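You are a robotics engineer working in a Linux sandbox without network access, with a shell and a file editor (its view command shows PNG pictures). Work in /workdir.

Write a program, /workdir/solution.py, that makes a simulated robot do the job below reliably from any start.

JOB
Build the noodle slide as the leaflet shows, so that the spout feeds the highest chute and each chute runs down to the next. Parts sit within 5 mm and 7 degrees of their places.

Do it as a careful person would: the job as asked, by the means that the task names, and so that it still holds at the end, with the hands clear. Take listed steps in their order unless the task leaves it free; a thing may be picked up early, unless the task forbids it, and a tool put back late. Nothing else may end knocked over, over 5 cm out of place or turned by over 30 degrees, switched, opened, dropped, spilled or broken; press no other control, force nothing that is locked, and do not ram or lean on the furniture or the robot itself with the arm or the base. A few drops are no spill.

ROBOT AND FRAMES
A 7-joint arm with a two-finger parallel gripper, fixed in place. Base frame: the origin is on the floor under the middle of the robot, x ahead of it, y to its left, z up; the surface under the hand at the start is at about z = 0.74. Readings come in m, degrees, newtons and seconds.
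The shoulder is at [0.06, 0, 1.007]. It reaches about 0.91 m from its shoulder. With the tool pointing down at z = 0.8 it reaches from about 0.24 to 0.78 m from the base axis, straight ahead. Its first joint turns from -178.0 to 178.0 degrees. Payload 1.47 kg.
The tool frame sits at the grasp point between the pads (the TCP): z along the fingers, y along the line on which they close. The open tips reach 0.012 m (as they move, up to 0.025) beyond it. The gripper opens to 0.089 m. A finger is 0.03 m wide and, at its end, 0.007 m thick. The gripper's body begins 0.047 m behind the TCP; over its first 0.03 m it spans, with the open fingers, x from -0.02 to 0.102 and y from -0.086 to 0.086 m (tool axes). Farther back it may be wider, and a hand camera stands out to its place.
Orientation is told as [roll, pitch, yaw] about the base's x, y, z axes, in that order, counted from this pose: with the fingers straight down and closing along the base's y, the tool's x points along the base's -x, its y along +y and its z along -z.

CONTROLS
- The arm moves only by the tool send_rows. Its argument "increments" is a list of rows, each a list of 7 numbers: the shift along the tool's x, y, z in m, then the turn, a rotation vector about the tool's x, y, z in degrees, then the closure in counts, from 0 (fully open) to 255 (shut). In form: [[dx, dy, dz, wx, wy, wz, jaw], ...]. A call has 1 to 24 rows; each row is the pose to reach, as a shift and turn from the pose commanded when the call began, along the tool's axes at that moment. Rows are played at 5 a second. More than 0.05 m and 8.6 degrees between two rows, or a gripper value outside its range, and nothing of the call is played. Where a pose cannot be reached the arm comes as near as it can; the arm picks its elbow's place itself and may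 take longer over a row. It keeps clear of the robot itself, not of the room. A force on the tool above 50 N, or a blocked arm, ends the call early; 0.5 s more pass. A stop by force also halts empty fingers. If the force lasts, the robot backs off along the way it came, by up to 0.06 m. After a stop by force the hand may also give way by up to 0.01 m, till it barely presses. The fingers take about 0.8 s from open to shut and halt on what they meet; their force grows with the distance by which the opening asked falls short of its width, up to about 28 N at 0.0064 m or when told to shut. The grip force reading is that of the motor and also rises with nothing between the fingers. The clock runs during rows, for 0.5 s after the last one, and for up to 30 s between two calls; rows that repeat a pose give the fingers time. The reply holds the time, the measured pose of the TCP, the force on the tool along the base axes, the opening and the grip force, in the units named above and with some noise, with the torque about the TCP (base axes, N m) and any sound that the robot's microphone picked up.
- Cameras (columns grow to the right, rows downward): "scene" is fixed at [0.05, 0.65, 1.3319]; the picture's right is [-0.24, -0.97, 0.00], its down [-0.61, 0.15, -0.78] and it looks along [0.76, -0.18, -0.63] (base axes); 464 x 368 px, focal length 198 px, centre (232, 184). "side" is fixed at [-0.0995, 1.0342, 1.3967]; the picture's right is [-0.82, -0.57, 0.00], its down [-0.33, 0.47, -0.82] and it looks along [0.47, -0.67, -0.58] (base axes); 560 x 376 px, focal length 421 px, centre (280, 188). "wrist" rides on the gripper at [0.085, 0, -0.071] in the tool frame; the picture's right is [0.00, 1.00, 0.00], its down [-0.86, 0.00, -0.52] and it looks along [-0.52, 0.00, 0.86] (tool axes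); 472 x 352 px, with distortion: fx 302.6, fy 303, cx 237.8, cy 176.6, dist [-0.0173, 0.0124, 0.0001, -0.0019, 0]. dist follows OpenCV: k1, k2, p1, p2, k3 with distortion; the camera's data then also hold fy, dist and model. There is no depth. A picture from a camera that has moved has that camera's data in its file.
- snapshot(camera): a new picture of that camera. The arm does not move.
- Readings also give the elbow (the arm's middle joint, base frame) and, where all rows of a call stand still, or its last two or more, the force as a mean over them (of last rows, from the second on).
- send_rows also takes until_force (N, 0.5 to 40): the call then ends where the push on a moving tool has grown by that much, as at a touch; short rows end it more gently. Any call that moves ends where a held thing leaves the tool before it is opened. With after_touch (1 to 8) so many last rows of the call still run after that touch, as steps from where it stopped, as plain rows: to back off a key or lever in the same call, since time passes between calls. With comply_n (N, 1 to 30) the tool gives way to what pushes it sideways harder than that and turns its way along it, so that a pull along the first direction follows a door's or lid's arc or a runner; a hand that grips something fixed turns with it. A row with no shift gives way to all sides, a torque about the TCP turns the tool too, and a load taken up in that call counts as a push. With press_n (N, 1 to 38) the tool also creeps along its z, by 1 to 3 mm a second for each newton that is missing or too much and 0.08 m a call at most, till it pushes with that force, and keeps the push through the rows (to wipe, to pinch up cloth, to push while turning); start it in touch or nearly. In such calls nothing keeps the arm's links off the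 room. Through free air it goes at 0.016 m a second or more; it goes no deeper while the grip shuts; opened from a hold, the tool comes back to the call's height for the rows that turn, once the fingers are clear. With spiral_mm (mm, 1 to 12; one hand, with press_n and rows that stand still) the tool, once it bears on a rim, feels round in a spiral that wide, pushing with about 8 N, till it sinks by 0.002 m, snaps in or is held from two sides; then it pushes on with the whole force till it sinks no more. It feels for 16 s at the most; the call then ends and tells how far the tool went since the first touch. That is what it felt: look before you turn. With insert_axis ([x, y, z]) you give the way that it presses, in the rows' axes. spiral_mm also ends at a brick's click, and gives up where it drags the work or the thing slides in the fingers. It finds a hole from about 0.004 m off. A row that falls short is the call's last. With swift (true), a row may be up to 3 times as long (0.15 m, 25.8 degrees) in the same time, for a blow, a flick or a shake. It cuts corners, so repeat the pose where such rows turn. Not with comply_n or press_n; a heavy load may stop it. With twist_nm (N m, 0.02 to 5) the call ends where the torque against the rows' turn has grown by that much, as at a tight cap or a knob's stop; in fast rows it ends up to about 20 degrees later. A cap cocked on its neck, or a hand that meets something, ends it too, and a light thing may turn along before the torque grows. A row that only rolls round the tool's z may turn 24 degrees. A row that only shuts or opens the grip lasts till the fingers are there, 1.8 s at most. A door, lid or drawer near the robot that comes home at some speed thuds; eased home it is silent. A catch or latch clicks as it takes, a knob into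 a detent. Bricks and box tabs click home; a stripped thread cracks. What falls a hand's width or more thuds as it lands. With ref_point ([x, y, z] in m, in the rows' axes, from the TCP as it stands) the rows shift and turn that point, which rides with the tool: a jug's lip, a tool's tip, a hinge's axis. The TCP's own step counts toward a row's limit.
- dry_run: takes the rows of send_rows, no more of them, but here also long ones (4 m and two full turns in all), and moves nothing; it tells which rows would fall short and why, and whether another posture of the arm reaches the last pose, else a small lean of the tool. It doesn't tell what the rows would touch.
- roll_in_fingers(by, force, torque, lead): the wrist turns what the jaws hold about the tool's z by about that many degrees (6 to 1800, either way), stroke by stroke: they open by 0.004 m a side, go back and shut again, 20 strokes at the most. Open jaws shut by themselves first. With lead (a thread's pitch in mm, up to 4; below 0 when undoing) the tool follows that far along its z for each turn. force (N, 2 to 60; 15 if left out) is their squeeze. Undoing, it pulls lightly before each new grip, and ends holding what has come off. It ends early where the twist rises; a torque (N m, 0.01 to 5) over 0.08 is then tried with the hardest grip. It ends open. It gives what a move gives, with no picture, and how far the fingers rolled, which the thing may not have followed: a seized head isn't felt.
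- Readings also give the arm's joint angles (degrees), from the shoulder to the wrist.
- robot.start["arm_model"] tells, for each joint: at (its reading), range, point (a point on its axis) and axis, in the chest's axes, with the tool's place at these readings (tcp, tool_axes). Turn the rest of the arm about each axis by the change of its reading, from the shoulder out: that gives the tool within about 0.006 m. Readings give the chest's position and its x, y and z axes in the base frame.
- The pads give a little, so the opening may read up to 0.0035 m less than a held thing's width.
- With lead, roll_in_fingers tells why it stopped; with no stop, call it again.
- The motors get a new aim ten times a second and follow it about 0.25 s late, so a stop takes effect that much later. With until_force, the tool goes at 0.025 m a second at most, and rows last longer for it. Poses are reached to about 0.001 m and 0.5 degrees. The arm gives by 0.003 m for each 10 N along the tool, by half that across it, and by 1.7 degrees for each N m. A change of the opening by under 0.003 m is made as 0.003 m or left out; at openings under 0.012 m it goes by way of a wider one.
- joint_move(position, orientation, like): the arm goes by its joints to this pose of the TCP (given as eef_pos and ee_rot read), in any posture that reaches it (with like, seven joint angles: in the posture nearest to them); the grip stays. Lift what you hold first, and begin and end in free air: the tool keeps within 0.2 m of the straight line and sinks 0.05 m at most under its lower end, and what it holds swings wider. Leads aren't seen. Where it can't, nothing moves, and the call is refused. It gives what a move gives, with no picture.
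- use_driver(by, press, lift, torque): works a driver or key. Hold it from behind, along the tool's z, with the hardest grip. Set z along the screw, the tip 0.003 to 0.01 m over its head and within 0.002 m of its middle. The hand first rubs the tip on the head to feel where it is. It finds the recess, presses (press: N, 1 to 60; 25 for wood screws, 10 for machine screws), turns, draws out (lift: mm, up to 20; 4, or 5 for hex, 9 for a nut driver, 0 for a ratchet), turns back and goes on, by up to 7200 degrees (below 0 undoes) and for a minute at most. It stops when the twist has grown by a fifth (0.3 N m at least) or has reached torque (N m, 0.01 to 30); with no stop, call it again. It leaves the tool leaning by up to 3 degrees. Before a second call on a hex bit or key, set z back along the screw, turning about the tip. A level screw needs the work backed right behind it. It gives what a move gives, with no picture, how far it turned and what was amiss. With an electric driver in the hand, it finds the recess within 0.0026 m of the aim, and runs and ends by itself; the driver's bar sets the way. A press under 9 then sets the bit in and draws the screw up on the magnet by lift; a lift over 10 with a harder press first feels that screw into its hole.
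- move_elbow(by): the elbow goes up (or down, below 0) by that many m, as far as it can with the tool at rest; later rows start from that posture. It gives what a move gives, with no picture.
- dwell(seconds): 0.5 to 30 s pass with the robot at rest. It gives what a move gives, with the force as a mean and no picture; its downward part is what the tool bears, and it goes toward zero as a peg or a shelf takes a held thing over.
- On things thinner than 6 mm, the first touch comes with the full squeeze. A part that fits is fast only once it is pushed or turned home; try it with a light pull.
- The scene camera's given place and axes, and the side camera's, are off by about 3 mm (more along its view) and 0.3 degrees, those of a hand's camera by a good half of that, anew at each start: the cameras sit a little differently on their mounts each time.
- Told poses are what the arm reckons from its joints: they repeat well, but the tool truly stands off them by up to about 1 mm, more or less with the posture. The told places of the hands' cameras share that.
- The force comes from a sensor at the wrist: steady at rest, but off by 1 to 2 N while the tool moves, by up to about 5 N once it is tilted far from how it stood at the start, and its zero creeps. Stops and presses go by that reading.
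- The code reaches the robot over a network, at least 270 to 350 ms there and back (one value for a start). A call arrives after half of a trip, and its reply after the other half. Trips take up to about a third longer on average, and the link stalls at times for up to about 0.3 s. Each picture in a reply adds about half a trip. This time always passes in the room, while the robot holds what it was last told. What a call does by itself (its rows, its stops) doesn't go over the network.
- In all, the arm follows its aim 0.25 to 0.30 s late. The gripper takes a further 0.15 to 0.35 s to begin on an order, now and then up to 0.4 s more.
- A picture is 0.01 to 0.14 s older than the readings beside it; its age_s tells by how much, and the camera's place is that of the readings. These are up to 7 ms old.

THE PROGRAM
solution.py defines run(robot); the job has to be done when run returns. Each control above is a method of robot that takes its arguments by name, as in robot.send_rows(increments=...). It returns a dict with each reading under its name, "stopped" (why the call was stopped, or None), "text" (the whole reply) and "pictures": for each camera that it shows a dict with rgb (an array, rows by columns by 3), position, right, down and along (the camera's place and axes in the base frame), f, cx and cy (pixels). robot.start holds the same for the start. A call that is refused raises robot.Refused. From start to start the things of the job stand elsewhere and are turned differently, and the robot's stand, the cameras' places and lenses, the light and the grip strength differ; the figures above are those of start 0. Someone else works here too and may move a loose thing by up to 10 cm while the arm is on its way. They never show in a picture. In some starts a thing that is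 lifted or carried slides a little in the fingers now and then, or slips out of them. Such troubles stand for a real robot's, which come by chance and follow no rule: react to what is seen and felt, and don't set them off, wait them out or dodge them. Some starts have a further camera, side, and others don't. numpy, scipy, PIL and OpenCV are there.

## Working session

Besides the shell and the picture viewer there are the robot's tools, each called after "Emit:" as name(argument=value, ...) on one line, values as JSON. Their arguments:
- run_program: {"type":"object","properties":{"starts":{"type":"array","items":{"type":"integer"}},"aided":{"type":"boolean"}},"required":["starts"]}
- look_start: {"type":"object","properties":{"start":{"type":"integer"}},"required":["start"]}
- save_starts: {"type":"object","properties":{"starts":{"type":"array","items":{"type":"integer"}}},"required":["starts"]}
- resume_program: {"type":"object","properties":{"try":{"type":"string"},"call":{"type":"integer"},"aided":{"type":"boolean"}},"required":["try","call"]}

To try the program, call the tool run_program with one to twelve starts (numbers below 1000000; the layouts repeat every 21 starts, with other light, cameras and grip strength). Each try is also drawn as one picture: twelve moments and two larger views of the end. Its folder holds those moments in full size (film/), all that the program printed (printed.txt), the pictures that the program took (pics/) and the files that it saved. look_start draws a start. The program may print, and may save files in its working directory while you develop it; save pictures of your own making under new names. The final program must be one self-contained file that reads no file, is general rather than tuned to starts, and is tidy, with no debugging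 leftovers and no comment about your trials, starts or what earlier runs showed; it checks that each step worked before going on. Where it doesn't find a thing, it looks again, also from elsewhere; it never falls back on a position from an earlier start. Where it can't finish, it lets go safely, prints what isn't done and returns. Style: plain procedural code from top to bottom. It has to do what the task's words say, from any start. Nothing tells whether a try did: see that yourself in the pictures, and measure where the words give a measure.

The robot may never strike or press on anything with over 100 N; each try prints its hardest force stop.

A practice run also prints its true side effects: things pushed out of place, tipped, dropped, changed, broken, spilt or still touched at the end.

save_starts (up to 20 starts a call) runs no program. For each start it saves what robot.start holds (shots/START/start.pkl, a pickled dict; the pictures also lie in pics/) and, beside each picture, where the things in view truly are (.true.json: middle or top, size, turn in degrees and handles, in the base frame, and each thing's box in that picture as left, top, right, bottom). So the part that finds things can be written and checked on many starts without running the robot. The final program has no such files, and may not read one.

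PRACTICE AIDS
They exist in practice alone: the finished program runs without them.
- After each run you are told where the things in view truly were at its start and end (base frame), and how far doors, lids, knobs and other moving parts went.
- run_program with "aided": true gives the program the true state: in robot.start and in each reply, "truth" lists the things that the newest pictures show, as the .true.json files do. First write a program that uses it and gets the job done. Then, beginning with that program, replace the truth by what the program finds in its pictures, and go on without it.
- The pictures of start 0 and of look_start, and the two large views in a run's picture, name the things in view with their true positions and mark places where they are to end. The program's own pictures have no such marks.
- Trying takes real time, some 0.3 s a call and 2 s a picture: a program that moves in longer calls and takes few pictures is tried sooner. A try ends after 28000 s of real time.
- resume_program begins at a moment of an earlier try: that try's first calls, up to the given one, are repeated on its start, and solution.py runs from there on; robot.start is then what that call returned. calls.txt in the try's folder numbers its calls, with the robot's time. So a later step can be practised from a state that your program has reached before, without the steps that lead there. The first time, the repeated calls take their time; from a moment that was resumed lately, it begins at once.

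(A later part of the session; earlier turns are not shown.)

Emit:
run_program(starts=[94,95,97,98,102,106,107,108], aided=true)

```text
start 94: the program ran to its end; ended at 862 s after 433 calls; force stops 0; side effects: none; picture: runs/031_start94/film.png
truly, at the start (base frame, m): short post middle [0.61, 0.084, 0.772], turned -93.0 degrees; bamboo chute middle [0.39, 0.447, 0.766], turned -91.0 degrees; medium post middle [0.388, 0.203, 0.794], turned 53.0 degrees; bamboo chute middle [0.469, 0.565, 0.766], turned -88.0 degrees; tall post middle [0.677, 0.154, 0.815], turned 90.0 degrees; bamboo chute middle [0.596, 0.562, 0.766], turned -117.0 degrees; noodle strainer middle [0.317, 0.549, 0.764], turned -15.0 degrees; water pump middle [0.35, 0.083, 0.767], turned 31.0 degrees; riser pipe middle [0.512, 0.078, 0.823], turned 100.0 degrees; spout head middle [0.4, 0.0, 0.756], turned -46.0 degrees
truly, at the end (base frame, m): short post middle [0.477, 0.295, 0.785], turned -90.0 degrees; bamboo chute middle [0.477, 0.294, 0.829], turned 90.0 degrees; medium post middle [0.555, 0.245, 0.806], turned 90.0 degrees; bamboo chute middle [0.556, 0.245, 0.872], turned -180.0 degrees; tall post middle [0.61, 0.325, 0.828], turned 90.0 degrees; bamboo chute middle [0.61, 0.326, 0.915], turned -90.0 degrees; noodle strainer middle [0.487, 0.385, 0.771], turned -12.0 degrees; water pump middle [0.609, 0.426, 0.774], turned 90.0 degrees; riser pipe middle [0.609, 0.426, 0.87], turned 0.0 degrees; spout head middle [0.609, 0.408, 0.955], turned -90.0 degrees; slide basin middle [0.545, 0.325, 0.755], turned -90.0 degrees; leaflet middle [0.852, 0.341, 0.873], turned -90.0 degrees
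DROP tall post
DROP chute
the noodle slide is built
cpu 182

start 95: the program ran to its end; ended at 2355 s after 1093 calls; force stops 0; side effects: none; picture: runs/031_start95/film.png
truly, at the start (base frame, m): short post middle [0.276, 0.154, 0.772], turned 81.0 degrees; bamboo chute middle [0.36, 0.665, 0.766], turned 145.0 degrees; medium post middle [0.541, 0.179, 0.794], turned -168.0 degrees; bamboo chute middle [0.49, 0.633, 0.766], turned -83.0 degrees; tall post middle [0.537, 0.091, 0.815], turned -68.0 degrees; bamboo chute middle [0.57, 0.612, 0.766], turned -97.0 degrees; noodle strainer middle [0.295, 0.531, 0.764], turned 75.0 degrees; water pump middle [0.377, 0.122, 0.767], turned -146.0 degrees; riser pipe middle [0.607, 0.165, 0.823], turned 10.0 degrees; spout head middle [0.302, 0.218, 0.756], turned -180.0 degrees; slide basin middle [0.495, 0.375, 0.755], turned -90.0 degrees; leaflet middle [0.775, 0.347, 0.873], turned -86.0 degrees
truly, at the end (base frame, m): short post middle [0.427, 0.345, 0.785], turned -180.0 degrees; bamboo chute middle [0.506, 0.295, 0.872], turned 180.0 degrees; medium post middle [0.505, 0.295, 0.806], turned -90.0 degrees; bamboo chute middle [0.56, 0.376, 0.915], turned -90.0 degrees; tall post middle [0.56, 0.375, 0.828], turned -1.0 degrees; bamboo chute middle [0.427, 0.343, 0.829], turned 90.0 degrees; noodle strainer middle [0.437, 0.436, 0.771], turned 71.0 degrees; water pump middle [0.56, 0.477, 0.774], turned 0.0 degrees; riser pipe middle [0.56, 0.477, 0.87], turned -90.0 degrees; spout head middle [0.56, 0.459, 0.955], turned -90.0 degrees; slide basin middle [0.495, 0.375, 0.755], turned -90.0 degrees; leaflet middle [0.775, 0.347, 0.873], turned -87.0 degrees; long divider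 middle [0.376, 0.842, 0.759], turned -90.0 degrees; chopstick case middle [0.44, 0.842, 0.751], turned -90.0 degrees
DROP tall post
no way to take the tall post
the part slipped out of the fingers
DROP chute
the chute is not where it was
the noodle slide is built
cpu 676

start 97: the program ran to its end; ended at 3266 s after 1406 calls; force stops 0; side effects: none; picture: runs/031_start97/film.png
truly, at the start (base frame, m): short post middle [0.227, 0.17, 0.772], turned 30.0 degrees; bamboo chute middle [0.355, 0.682, 0.766], turned -88.0 degrees; medium post middle [0.371, 0.232, 0.794], turned -135.0 degrees; bamboo chute middle [0.269, 0.729, 0.766], turned 90.0 degrees; tall post middle [0.713, 0.215, 0.815], turned -2.0 degrees; bamboo chute middle [0.49, 0.677, 0.766], turned 59.0 degrees; noodle strainer middle [0.251, 0.531, 0.764], turned 6.0 degrees; water pump middle [0.3, 0.208, 0.767], turned 51.0 degrees; riser pipe middle [0.485, 0.116, 0.823], turned -43.0 degrees; spout head middle [0.26, 0.395, 0.756], turned 67.0 degrees; plate hoop middle [0.436, -0.015, 0.776], turned -180.0 degrees; plate hoop middle [0.384, -0.015, 0.776], turned -180.0 degrees; plate hoop middle [0.488, -0.015, 0.776], turned -180.0 degrees; plate hoop middle [0.332, -0.015, 0.776], turned -180.0 degrees; plate hoop middle [0.54, -0.015, 0.776], turned -180.0 degrees; plate hoop middle [0.28, -0.015, 0.776], turned -180.0 degrees
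truly, at the end (base frame, m): short post middle [0.377, 0.395, 0.785], turned -90.0 degrees; bamboo chute middle [0.456, 0.345, 0.872], turned 180.0 degrees; medium post middle [0.455, 0.345, 0.806], turned -90.0 degrees; bamboo chute middle [0.51, 0.426, 0.915], turned -90.0 degrees; tall post middle [0.51, 0.425, 0.828], turned -89.0 degrees; bamboo chute middle [0.377, 0.394, 0.829], turned 90.0 degrees; noodle strainer middle [0.386, 0.484, 0.771], turned 145.0 degrees; water pump middle [0.509, 0.526, 0.774], turned 90.0 degrees; riser pipe middle [0.509, 0.526, 0.87], turned -179.0 degrees; spout head middle [0.509, 0.508, 0.955], turned -90.0 degrees; slide basin middle [0.445, 0.425, 0.755], turned -90.0 degrees; leaflet middle [0.737, 0.497, 0.873], turned -95.0 degrees; plate hoop middle [0.54, -0.015, 0.776], turned -180.0 degrees
DROP short post
DROP chute
DROP spout
no way to put down the strainer
no way to put down the strainer
no way to put down the strainer
no way to put down the strainer
no way to put down the strainer
no way to put down the strainer
no way to put down the strainer
no way to put down the strainer
no way to put down the strainer
no way to put down the strainer
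no way to put down the strainer
no way to put down the strainer
no way to put down the strainer
no way to put down the strainer
no way to put down the strainer
no way to put down the strainer
no way to put down the strainer
no way to put down the strainer
no way to put down the strainer
no way to put down the strainer
no way to put down the strainer
no way to put down the strainer
no way to put down the strainer
no way to put down the strainer
no way to put down the strainer
no way to put down the strainer
no way to put down the strainer
no way to put down the strainer
no way to put down the strainer
no way to put down the strainer
no way to put down the strainer
no way to put down the strainer
no way to put down the strainer
no way to put down the strainer
no way to put down the strainer
the noodle slide is built
cpu 1669

start 98: the program ran to its end; ended at 968 s after 490 calls; force stops 0; side effects: none; picture: runs/031_start98/film.png
truly, at the start (base frame, m): short post middle [0.312, 0.23, 0.772], turned 158.0 degrees; bamboo chute middle [0.29, 0.645, 0.766], turned -179.0 degrees; medium post middle [0.499, 0.219, 0.794], turned 96.0 degrees; bamboo chute middle [0.427, 0.7, 0.766], turned 96.0 degrees; tall post middle [0.285, 0.419, 0.815], turned 164.0 degrees; bamboo chute middle [0.601, 0.688, 0.766], turned 33.0 degrees; noodle strainer middle [0.254, 0.552, 0.764], turned 11.0 degrees; water pump middle [0.592, 0.115, 0.767], turned -19.0 degrees; riser pipe middle [0.367, 0.182, 0.823], turned 176.0 degrees; spout head middle [0.226, 0.326, 0.756], turned 13.0 degrees; slide basin middle [0.445, 0.425, 0.755], turned -90.0 degrees; plate hoop middle [0.28, -0.015, 0.776], turned -180.0 degrees; plate hoop middle [0.332, -0.015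, 0.776], turned -180.0 degrees; plate hoop middle [0.384, -0.015, 0.776], turned -180.0 degrees; plate hoop middle [0.436, -0.015, 0.776], turned -180.0 degrees
truly, at the end (base frame, m): short post middle [0.377, 0.395, 0.785], turned 90.0 degrees; bamboo chute middle [0.377, 0.394, 0.829], turned 90.0 degrees; medium post middle [0.455, 0.345, 0.806], turned 89.0 degrees; bamboo chute middle [0.456, 0.345, 0.872], turned 180.0 degrees; tall post middle [0.51, 0.425, 0.828], turned -180.0 degrees; bamboo chute middle [0.51, 0.426, 0.915], turned -90.0 degrees; noodle strainer middle [0.387, 0.486, 0.771], turned 4.0 degrees; water pump middle [0.51, 0.527, 0.774], turned 0.0 degrees; riser pipe middle [0.51, 0.527, 0.87], turned -1.0 degrees; spout head middle [0.51, 0.508, 0.955], turned -90.0 degrees; slide basin middle [0.445, 0.425, 0.755], turned -90.0 degrees; leaflet middle [0.752, 0.396, 0.873], turned -94.0 degrees
DROP tall post
DROP chute
DROP riser
the noodle slide is built
cpu 214

start 102: the program ran to its end; ended at 697 s after 385 calls; force stops 0; side effects: none; picture: runs/031_start102/film.png
truly, at the start (base frame, m): short post middle [0.349, 0.458, 0.772], turned -36.0 degrees; bamboo chute middle [0.396, 0.688, 0.766], turned 88.0 degrees; medium post middle [0.568, 0.223, 0.794], turned -121.0 degrees; bamboo chute middle [0.461, 0.701, 0.766], turned -92.0 degrees; tall post middle [0.667, 0.105, 0.815], turned -169.0 degrees; bamboo chute middle [0.547, 0.702, 0.766], turned -76.0 degrees; noodle strainer middle [0.313, 0.642, 0.764], turned -25.0 degrees; water pump middle [0.387, 0.181, 0.767], turned 112.0 degrees; riser pipe middle [0.286, 0.337, 0.823], turned -174.0 degrees; spout head middle [0.404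, 0.095, 0.756], turned 157.0 degrees
truly, at the end (base frame, m): short post middle [0.427, 0.395, 0.785], turned 0.0 degrees; bamboo chute middle [0.427, 0.393, 0.829], turned 89.0 degrees; medium post middle [0.505, 0.345, 0.806], turned -91.0 degrees; bamboo chute middle [0.506, 0.345, 0.872], turned -180.0 degrees; tall post middle [0.56, 0.425, 0.828], turned 178.0 degrees; bamboo chute middle [0.56, 0.426, 0.915], turned -90.0 degrees; noodle strainer middle [0.437, 0.485, 0.771], turned -26.0 degrees; water pump middle [0.56, 0.526, 0.774], turned 0.0 degrees; riser pipe middle [0.56, 0.527, 0.87], turned 90.0 degrees; spout head middle [0.56, 0.509, 0.955], turned -90.0 degrees; leaflet middle [0.758, 0.421, 0.873], turned -99.0 degrees; slide basin middle [0.495, 0.425, 0.755], turned -90.0 degrees; plate hoop middle [0.59, -0.015, 0.776], turned 180.0 degrees; plate hoop middle [0.538, -0.015, 0.776], turned 180.0 degrees
DROP riser
the noodle slide is built
cpu 121

start 106: the program ran to its end; ended at 4578 s after 1942 calls; force stops 0; side effects: none; picture: runs/031_start106/film.png
truly, at the start (base frame, m): short post middle [0.637, 0.361, 0.772], turned -99.0 degrees; bamboo chute middle [0.383, 0.617, 0.766], turned -92.0 degrees; medium post middle [0.34, 0.242, 0.794], turned 119.0 degrees; bamboo chute middle [0.314, 0.595, 0.766], turned -86.0 degrees; tall post middle [0.325, 0.1, 0.815], turned -66.0 degrees; bamboo chute middle [0.529, 0.615, 0.766], turned 169.0 degrees; noodle strainer middle [0.335, 0.342, 0.764], turned 119.0 degrees; water pump middle [0.544, 0.056, 0.767], turned -69.0 degrees; riser pipe middle [0.605, 0.166, 0.823], turned -83.0 degrees; spout head middle [0.332, 0.177, 0.756], turned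 4.0 degrees; slide basin middle [0.495, 0.375, 0.755], turned -90.0 degrees; plate hoop middle [0.33, -0.065, 0.776], turned -180.0 degrees; plate hoop middle [0.382, -0.065, 0.776], turned -180.0 degrees; plate hoop middle [0.434, -0.065, 0.776], turned -180.0 degrees
truly, at the end (base frame, m): short post middle [0.427, 0.345, 0.785], turned 90.0 degrees; bamboo chute middle [0.56, 0.376, 0.915], turned -90.0 degrees; medium post middle [0.505, 0.295, 0.806], turned -180.0 degrees; bamboo chute middle [0.427, 0.344, 0.829], turned 90.0 degrees; tall post middle [0.56, 0.375, 0.828], turned -179.0 degrees; bamboo chute middle [0.506, 0.295, 0.872], turned -180.0 degrees; noodle strainer middle [0.437, 0.436, 0.771], turned 108.0 degrees; water pump middle [0.56, 0.477, 0.774], turned -90.0 degrees; riser pipe middle [0.56, 0.476, 0.87], turned 0.0 degrees; spout head middle [0.533, 0.332, 0.759], turned -8.0 degrees; plate hoop middle [0.33, -0.065, 0.776], turned -180.0 degrees; plate hoop middle [0.382, -0.065, 0.776], turned -180.0 degrees; peg tip middle [0.325, -0.19, 0.751], turned 90.0 degrees; plate hoop middle [0.434, -0.065, 0.776], turned -180.0 degrees; plate hoop middle [0.486, -0.065, 0.776], turned -180.0 degrees; plate hoop middle [0.538, -0.065, 0.776], turned -180.0 degrees
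the strainer is not where it was
the part slipped out of the fingers
the part slipped out of the fingers
DROP chute
DROP spout
no way to take the spout
no way to take the spout
no way to take the spout
no way to take the spout
no way to take the spout
the part slipped out of the fingers
no spout in sight
the spout is not where it was
no way to take the spout
no spout in sight
no spout in sight
no spout in sight
no spout in sight
no spout in sight
not done: spout
cpu 1414

start 107: the program ran to its end; ended at 828 s after 441 calls; force stops 0; side effects: none; picture: runs/031_start107/film.png
truly, at the start (base frame, m): short post middle [0.284, -0.098, 0.772], turned -41.0 degrees; bamboo chute middle [0.606, 0.172, 0.766], turned 13.0 degrees; medium post middle [0.486, -0.272, 0.794], turned 118.0 degrees; bamboo chute middle [0.764, 0.147, 0.766], turned -114.0 degrees; tall post middle [0.519, -0.377, 0.815], turned 94.0 degrees; bamboo chute middle [0.877, 0.053, 0.766], turned 154.0 degrees; noodle strainer middle [0.515, 0.086, 0.764], turned -160.0 degrees; water pump middle [0.357, -0.125, 0.767], turned -5.0 degrees; riser pipe middle [0.407, -0.327, 0.823], turned -177.0 degrees; spout head middle [0.444, 0.021, 0.756], turned -51.0 degrees; plate hoop middle [0.334, -0.426, 0.776], turned 135.0 degrees; plate hoop middle [0.298, -0.39, 0.776], turned 135.0 degrees; plate hoop middle [0.371, -0.463, 0.776], turned 135.0 degrees; plate hoop middle [0.261, -0.353, 0.776], turned 135.0 degrees; plate hoop middle [0.224, -0.316, 0.776], turned 135.0 degrees; plate hoop middle [0.187, -0.279, 0.776], turned 135.0 degrees
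truly, at the end (base frame, m): short post middle [0.546, -0.058, 0.785], turned 45.0 degrees; bamboo chute middle [0.546, -0.059, 0.829], turned 45.0 degrees; medium post middle [0.566, -0.149, 0.806], turned 136.0 degrees; bamboo chute middle [0.566, -0.149, 0.872], turned 135.0 degrees; tall post middle [0.661, -0.131, 0.828], turned 135.0 degrees; bamboo chute middle [0.662, -0.13, 0.915], turned -135.0 degrees; noodle strainer middle [0.616, -0.001, 0.771], turned 108.0 degrees; water pump middle [0.733, -0.059, 0.774], turned 45.0 degrees; riser pipe middle [0.733, -0.059, 0.87], turned 135.0 degrees; spout head middle [0.72, -0.072, 0.955], turned -135.0 degrees; slide basin middle [0.615, -0.085, 0.755], turned -135.0 degrees; leaflet middle [0.802, -0.289, 0.873], turned -130.0 degrees; chopstick case middle [0.907, 0.284, 0.751], turned -135.0 degrees; long divider middle [0.861, 0.329, 0.759], turned -135.0 degrees
DROP short post
the noodle slide is built
cpu 141

start 108: the program ran to its end; ended at 2986 s after 1330 calls; force stops 0; side effects: slide spout on the floor; picture: runs/031_start108/film.png
truly, at the start (base frame, m): short post middle [0.412, 0.152, 0.772], turned -108.0 degrees; bamboo chute middle [0.348, 0.66, 0.766], turned -101.0 degrees; medium post middle [0.333, 0.243, 0.794], turned -138.0 degrees; bamboo chute middle [0.425, 0.671, 0.766], turned -90.0 degrees; tall post middle [0.49, 0.145, 0.815], turned 3.0 degrees; bamboo chute middle [0.583, 0.676, 0.766], turned 16.0 degrees; noodle strainer middle [0.252, 0.632, 0.764], turned -113.0 degrees; water pump middle [0.244, 0.158, 0.767], turned 152.0 degrees; riser pipe middle [0.252, 0.225, 0.823], turned -127.0 degrees; spout head middle [0.251, 0.438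, 0.756], turned -57.0 degrees; plate hoop middle [0.384, -0.015, 0.776], turned -180.0 degrees; plate hoop middle [0.436, -0.015, 0.776], turned -180.0 degrees; plate hoop middle [0.332, -0.015, 0.776], turned -180.0 degrees; plate hoop middle [0.488, -0.015, 0.776], turned -180.0 degrees; plate hoop middle [0.28, -0.015, 0.776], turned -180.0 degrees; plate hoop middle [0.54, -0.015, 0.776], turned -180.0 degrees
truly, at the end (base frame, m): short post middle [0.377, 0.395, 0.785], turned 90.0 degrees; bamboo chute middle [0.377, 0.394, 0.829], turned 90.0 degrees; medium post middle [0.455, 0.345, 0.806], turned -180.0 degrees; bamboo chute middle [0.457, 0.345, 0.872], turned 180.0 degrees; tall post middle [0.51, 0.425, 0.828], turned 0.0 degrees; bamboo chute middle [0.509, 0.426, 0.915], turned -90.0 degrees; noodle strainer middle [0.387, 0.486, 0.771], turned -110.0 degrees; water pump middle [0.51, 0.527, 0.774], turned 90.0 degrees; riser pipe middle [0.509, 0.527, 0.87], turned 90.0 degrees; spout head middle [0.077, 0.232, 0.012], turned -143.0 degrees
DROP pump
DROP chute
DROP spout
no way to take the spout
no spout in sight
no spout in sight
no spout in sight
no spout in sight
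no spout in sight
no way to take the spout
no spout in sight
no spout in sight
no spout in sight
no spout in sight
no spout in sight
no spout in sight
no spout in sight
no spout in sight
no spout in sight
not done: spout
cpu 944
```

```bash
cd /workdir; ls; ls dev; wc -l src/*
```

```text
dev
pics
runs
shots
solution.py
src
start0
v
base.py
build.sh
devlog.py
dims.py
e1.py
e2.py
e3.py
e4.py
e5.py
e6.py
ed.py
ex1.py
ex2.py
ex3.py
ex4.py
fitdims.py
hook_drop.py
lib.py
meshlib.py
mont.py
prog_drop.py
real_030.py
rec.sh
sol_backup.py
src_022
src_023
src_028
survey_test.py
sw.py
t1.py
t10.py
t11.py
t12.py
t13.py
t14.py
t15.py
t16.py
t17.py
t18.py
t19.py
t2.py
t20.py
t21.py
t22.py
t23.py
t24.py
t25.py
t3.py
t30.py
t31.py
t32.py
t33.py
t34.py
t35.py
t36.py
t37.py
t38.py
t39.py
t4.py
t40.py
t41.py
t42.py
t43.py
t5.py
t6.py
t7.py
t8.py
t9.py
tr.sh
tt.py
u1.py
u10.py
u11.py
u12.py
u2.py
u3.py
u4.py
u5.py
u6.py
u7.py
u8.py
u9.py
verdict.py
w1.py
w10.py
w11.py
w12.py
w13.py
w14.py
w15.py
w16.py
w2.py
w3.py
w4.py
w5.py
w6.py
w7.py
w8.py
w9.py
x1.py
x2.py
x3.py
x4.py
x5.py
x6.py
x7.py
x8.py
x9.py
y1.py
y2.py
y3.py
y4.py
   65 src/a_head.py
  110 src/b_shapes.py
  221 src/c_arm.py
  197 src/d_see.py
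  349 src/e_find.py
  204 src/f_plan.py
  191 src/g_look.py
  381 src/h_job.py
 1718 total
```

```bash
cd /workdir; cat dev/build.sh; cat dev/rec.sh; cat dev/tr.sh; cat src/a_head.py src/b_shapes.py
```

```text
#!/bin/bash
cd /workdir
python - "$1" <<'P'
import glob,sys,re
src='\n\n\n'.join(open(f).read().strip('\n') for f in sorted(glob.glob('src/[a-z]_*.py')))+'\n'
if sys.argv[1]=='final': src=''.join(l for l in src.splitlines(True) if not l.strip().startswith('log('))
else: src+=open('dev/devlog.py').read()
compile(src,'solution.py','exec'); open('solution.py','w').write(src); print(src.count('\n'),'lines')
P
#!/bin/bash
# rec.sh run [from to]: only the recovery-related events
grep -v " option\| ways \| plan \| line\| snug\| basin score\| note .* seated\| near\| there 0.[5-9]\| stock\|hand 0.[5-9]. slid [0-2]\.\| gap -\?[0-2]\.[0-9] *$\| press \| gap 1[0-4]\|== .* seat\| note .* 0.[5-9]. loose err \[-\?[012], -\?[012], -\?[012]\] yaw -\?[0-9]* tilt [01]/0\|put err \[-\?[012], -\?[012], -\?[0123]\] yaw -\?[0-9]* tilt [01]/[01]$\|held 0.[5-9].* err \[-\?[012], -\?[012], -\?[012]\] yaw -\?[0-9]* tilt [01]/[01]$" /workdir/runs/$1/trace.txt | awk -v a=${2:-0} -v b=${3:-99999} '($1+0>=a && $1+0<=b) || $1=="STOP"' | sed 's/stopped in row [0-9]*: //; s/; the commanded.*//; s/ tilt 0\/0//; s/, /,/g; s/  */ /g; s/chute on the //; s/price //; s/ err//; s/ yaw / y/; s/ tilt / t/; s/PRINT //; s/ loose//' | cut -c1-70 | paste -sd'|' | sed 's/| /|/g'
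#!/bin/bash
# tr.sh run from to : notable events only (ALL=1 for everything)
F=" option\| ways \| plan \| line\| snug\| basin score 0.[5-9]\| note .* 0.[5-9]. \(seated\|loose\)\| near\| there 0.[5-9]\|[0-9] put\| stock\| held 0.[5-9]. w [0-9./]* *err\|hand 0.[5-9]. slid [0-2]\.\| gap -\?[0-2]\."
[ -n "$ALL" ] && F=" line *$"
grep -v "$F" /workdir/runs/$1/trace.txt | awk -v a=${2:-0} -v b=${3:-99999} '($1+0>=a && $1+0<=b) || $1=="STOP"' | sed 's/stopped in row [0-9]*: //; s/; the commanded.*//; s/ tilt 0\/0//; s/, /,/g; s/  */ /g; s/chute on the //; s/price //' | cut -c1-80 | paste -sd'|' | sed 's/| /|/g'
"""Builds the noodle slide: finds the parts with the hand camera, then seats them in the leaflet's order."""
import heapq
from functools import cache
from itertools import islice
from types import SimpleNamespace

import cv2
import numpy as np
from scipy import ndimage
from scipy.spatial import cKDTree
from scipy.spatial.transform import Rotation

TABLE = 0.74
FULL_OPEN = 0.0887
DOWN = np.diag([-1.0, 1.0, -1.0, 1.0])
S = SimpleNamespace()


class Trouble(Exception):
    """Something did not go as planned; the robot takes stock before it goes on."""


class Hemmed(Trouble):
    """The hand has no room to take a part."""


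# ---------------------------------------------------------------- frames

def frame(x=0.0, y=0.0, z=0.0, yaw=0.0, pitch=0.0, roll=0.0):
    T = np.eye(4)
    T[:3, :3] = Rotation.from_euler('xyz', [roll, pitch, yaw], degrees=True).as_matrix()
    T[:3, 3] = x, y, z
    return T


def inverse(T):
    return np.linalg.inv(T)


def apply(T, points):
    return points @ np.swapaxes(T[..., :3, :3], -1, -2) + (T[:3, 3] if T.ndim == 2 else T[..., None, :3, 3])


def shifted(T, by):
    T = T.copy()
    T[..., :3, 3] += by
    return T


def angle_between(A, B):
    return np.degrees(np.arccos(np.clip(((A[..., :3, :3] * B[..., :3, :3]).sum((-1, -2)) - 1) / 2, -1, 1)))


def tilt_of(T):
    return np.degrees(np.arccos(np.clip(T[..., 2, 2], -1, 1)))


def yaw_of(T):
    return np.degrees(np.arctan2(T[..., 1, 0], T[..., 0, 0]))


def unit(v):
    return v / (np.linalg.norm(v, axis=-1, keepdims=True) + 1e-12)


# ---------------------------------------------------------------- shapes of the kit (given in mm)

GREEN, PALE, BLUE, WHITE, WICKER, WOOD, DARK = range(7)
SHOULDERS = {'short post': 50, 'medium post': 93, 'tall post': 136, 'riser': 152, 'pump': 40}
LENGTHS = {**SHOULDERS, 'strainer': 48, 'spout': 32}
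PEGS = {'short post': (30, -69.5), 'medium post': (80, 8), 'tall post': (0, 63)}
RIM = frame(z=0.042, pitch=7)
RING, PUMP_FRAME, BASIN_FLOOR, PEG_FOOT = (-60, -59.5), (-101, 63), 7.5, 13.2


def circle(r, z, n=32):
    a = np.arange(n) * 2 * np.pi / n
    return np.c_[r * np.cos(a), r * np.sin(a), np.full(n, z)]


def oblong(half_x, half_y, r, z):
    a = np.radians(np.linspace(0, 90, 5 if r else 1) + 90 * np.arange(4)[:, None])
    sx, sy = np.array([[1, -1, -1, 1], [1, 1, -1, -1]])[..., None]
    return np.c_[(sx * (half_x - r) + r * np.cos(a)).ravel(), (sy * (half_y - r) + r * np.sin(a)).ravel(), np.full(a.size, z)]


def trough(r, x):
    a = np.linspace(0, np.pi, 14)
    return np.c_[np.full(14, x), -r * np.cos(a), -r * np.sin(a)]


def loft(rings, colour, at=np.eye(4), hollow=False, creases=True):
    """A closed solid through rings of equal length; a hollow one joins its last ring to its first."""
    n, m = len(rings[0]), len(rings)
    faces = []
    for k in range(m if hollow else m - 1):
        for i in range(n):
            a, b, c, d = k * n + i, k * n + (i + 1) % n, (k + 1) % m * n + (i + 1) % n, (k + 1) % m * n + i
            faces += [(a, b, c), (a, c, d)]
    for i in range(0 if hollow else n // 2 - 1):
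        for a, b, c in ((i, i + 1, n - 2 - i), (i, n - 2 - i, n - 1 - i)):
            faces += [(a, c, b), ((m - 1) * n + a, (m - 1) * n + b, (m - 1) * n + c)]
    return apply(at, np.vstack(rings)) / 1000, np.array(faces), colour, creases


def lathe(profile, colour, at=np.eye(4), hollow=False):
    return loft([circle(r, z) for r, z in profile], colour, at, hollow)


def peg(z, colour, at=np.eye(4)):
    return loft([oblong(7, 7, 0, z), oblong(7, 7, 0, z + 12.5), oblong(5.7, 5.7, 0, z + 14)], colour, at)


def shape(solids):
    """Triangles, boxes, points on the edges and points on the skin of a group of solids."""
    rng = np.random.default_rng(0)
    triangles, colours, edges = [], [], []
    for number, (vertices, faces, colour, creases) in enumerate(solids):
        corners = vertices[faces]
        normals = unit(np.cross(corners[:, 1] - corners[:, 0], corners[:, 2] - corners[:, 0]) * 1e6)
        sides = {}
        for k, face in enumerate(faces):
            for i in range(3):
                sides.setdefault(tuple(sorted((face[i], face[i - 1]))), []).append(k)
        for (a, b), (k, m) in sides.items():
            along, bend = vertices[b] - vertices[a], normals[k] @ normals[m]
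            n = max(1, round(np.linalg.norm(along) / 0.002)) * (bend < 0.9999)
            edges += [np.r_[vertices[a] + along * (i + 0.5) / n, unit(along), normals[k], normals[m], creases and bend < 0.85,
                            number, colour] for i in range(n)]
        triangles.append(corners)
        colours += [colour] * len(faces)
    triangles, edges = np.vstack(triangles), np.array(edges)
    areas = np.cross(triangles[:, 1] - triangles[:, 0], triangles[:, 2] - triangles[:, 0]) / 2
    size = np.linalg.norm(areas, axis=1)
    pick = rng.choice(len(size), int(size.sum() / 0.004 ** 2), p=size / size.sum())
    return SimpleNamespace(triangles=triangles, edge=edges[:, :3], along=edges[:, 3:6],
                           normals=edges[:, 6:12].reshape(-1, 2, 3), crease=edges[:, 12] > 0, solid=edges[:, 13],
                           light=np.isin(edges[:, 14], (WHITE, PALE)),
                           skin=(triangles[pick] * rng.dirichlet([1, 1, 1], len(pick))[..., None]).sum(1),
                           outward=unit(areas[pick] * 1e6), paint=np.array(colours)[pick])


def kit_shapes():
    """Each part stands on its origin with its socket along z; its telling detail is its peg, its nozzle or its ends."""
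    solids = {}
    for name in PEGS:
        top = SHOULDERS[name]
        nodes = [p for z in np.arange(34, top, 42.5) for p in ((15.4, z - 3), (16.3, z), (15.4, z + 3))]
        solids[name] = [peg(top, GREEN), lathe([(15.4, 0), *nodes, (15.3, top)], GREEN)]
    solids['riser'] = [peg(152, WHITE), lathe([(11.1, 15.5), (11.1, 152)], WHITE), lathe([(16.1, 0), (16.1, 15.5)], WHITE)]
    solids['pump'] = [peg(39.7, WHITE), loft([oblong(22, 22, 5, 0), oblong(22, 22, 5, 37.7), oblong(20, 20, 3, 39.7)], BLUE)]
    hoops = [point for z in (5.1, 24.4) for point in ((24.8, z - 1), (26, z - 0.5), (26, z + 0.5), (24.8, z + 1))]
    solids['strainer'] = [lathe([(24.8, 0), *hoops, (24.8, 43.4), (26.3, 43.4), (26.3, 47.5), (25.8, 48), (22.9, 48), (23, 3.4)], WICKER)]
    bend = [frame(39.5 + 6.3 * np.sin(np.radians(a)), 0, 18 + 6.3 * np.cos(np.radians(a)), pitch=90 + a) for a in range(0, 91, 18)]
    pipe = [frame(15, 0, 24.3, pitch=90), *bend, frame(45.8, 0, 11.6, pitch=180)]
    solids['spout'] = [lathe([(16, 0), (16, 28), (13, 32)], BLUE), loft([apply(T, circle(4.5, 0, 16)) for T in pipe], WHITE)]
    slope = frame(z=42, pitch=7)
    solids['chute'] = [loft([np.vstack([trough(19.2, x), trough(17, x)[::-1]]) for x in (-70.8, 75.2)], PALE, slope),
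                       loft([trough(19.2, x) for x in (-74.6, -70.8)], PALE, slope),
                       loft([np.vstack([trough(20, x), trough(19.2, x)[::-1]]) for x in (-74.6, 75.2)], GREEN, slope, creases=False),
                       lathe([(15.8, 0), (15.8, 22)], GREEN)]
    solids['basin'] = [lathe([(26.8, BASIN_FLOOR), (31.1, BASIN_FLOOR), (31.1, 14.4), (26.8, 14.4)], PALE, frame(*RING), True),
                       loft([oblong(w, w, r, z) for w, r, z in ((22.4, 2, BASIN_FLOOR), (26.4, 6, BASIN_FLOOR), (26.4, 6, 18.7), (22.4, 2, 18.7))],
                            PALE, frame(*PUMP_FRAME), True)]
    for place in PEGS.values():
        solids['basin'] += [peg(PEG_FOOT, PALE, frame(*place)), lathe([(19, BASIN_FLOOR), (19, PEG_FOOT)], PALE, frame(*place))]
    solids['basin wall'] = [loft([oblong(137 - d, 102 - d, 20 - d, z) for d, z in ((4, 7), (4, 0), (0, 0), (0, 30), (4, 30))], DARK, frame(y=-1.5), True),
                            loft([oblong(133, 98, 16, z) for z in (0, 7)], DARK, frame(y=-1.5))]
    shapes = {name: shape(group) for name, group in solids.items()}
    for name, model in shapes.items():
        model.detail = abs(model.along[:, 0]) < 0.5 if name == 'chute' else (model.solid == (name == 'spout')) & (name in (*SHOULDERS, 'spout'))
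    shapes['chute'].detail &= abs(shapes['chute'].edge[:, 0]) > 0.05
    return shapes
```

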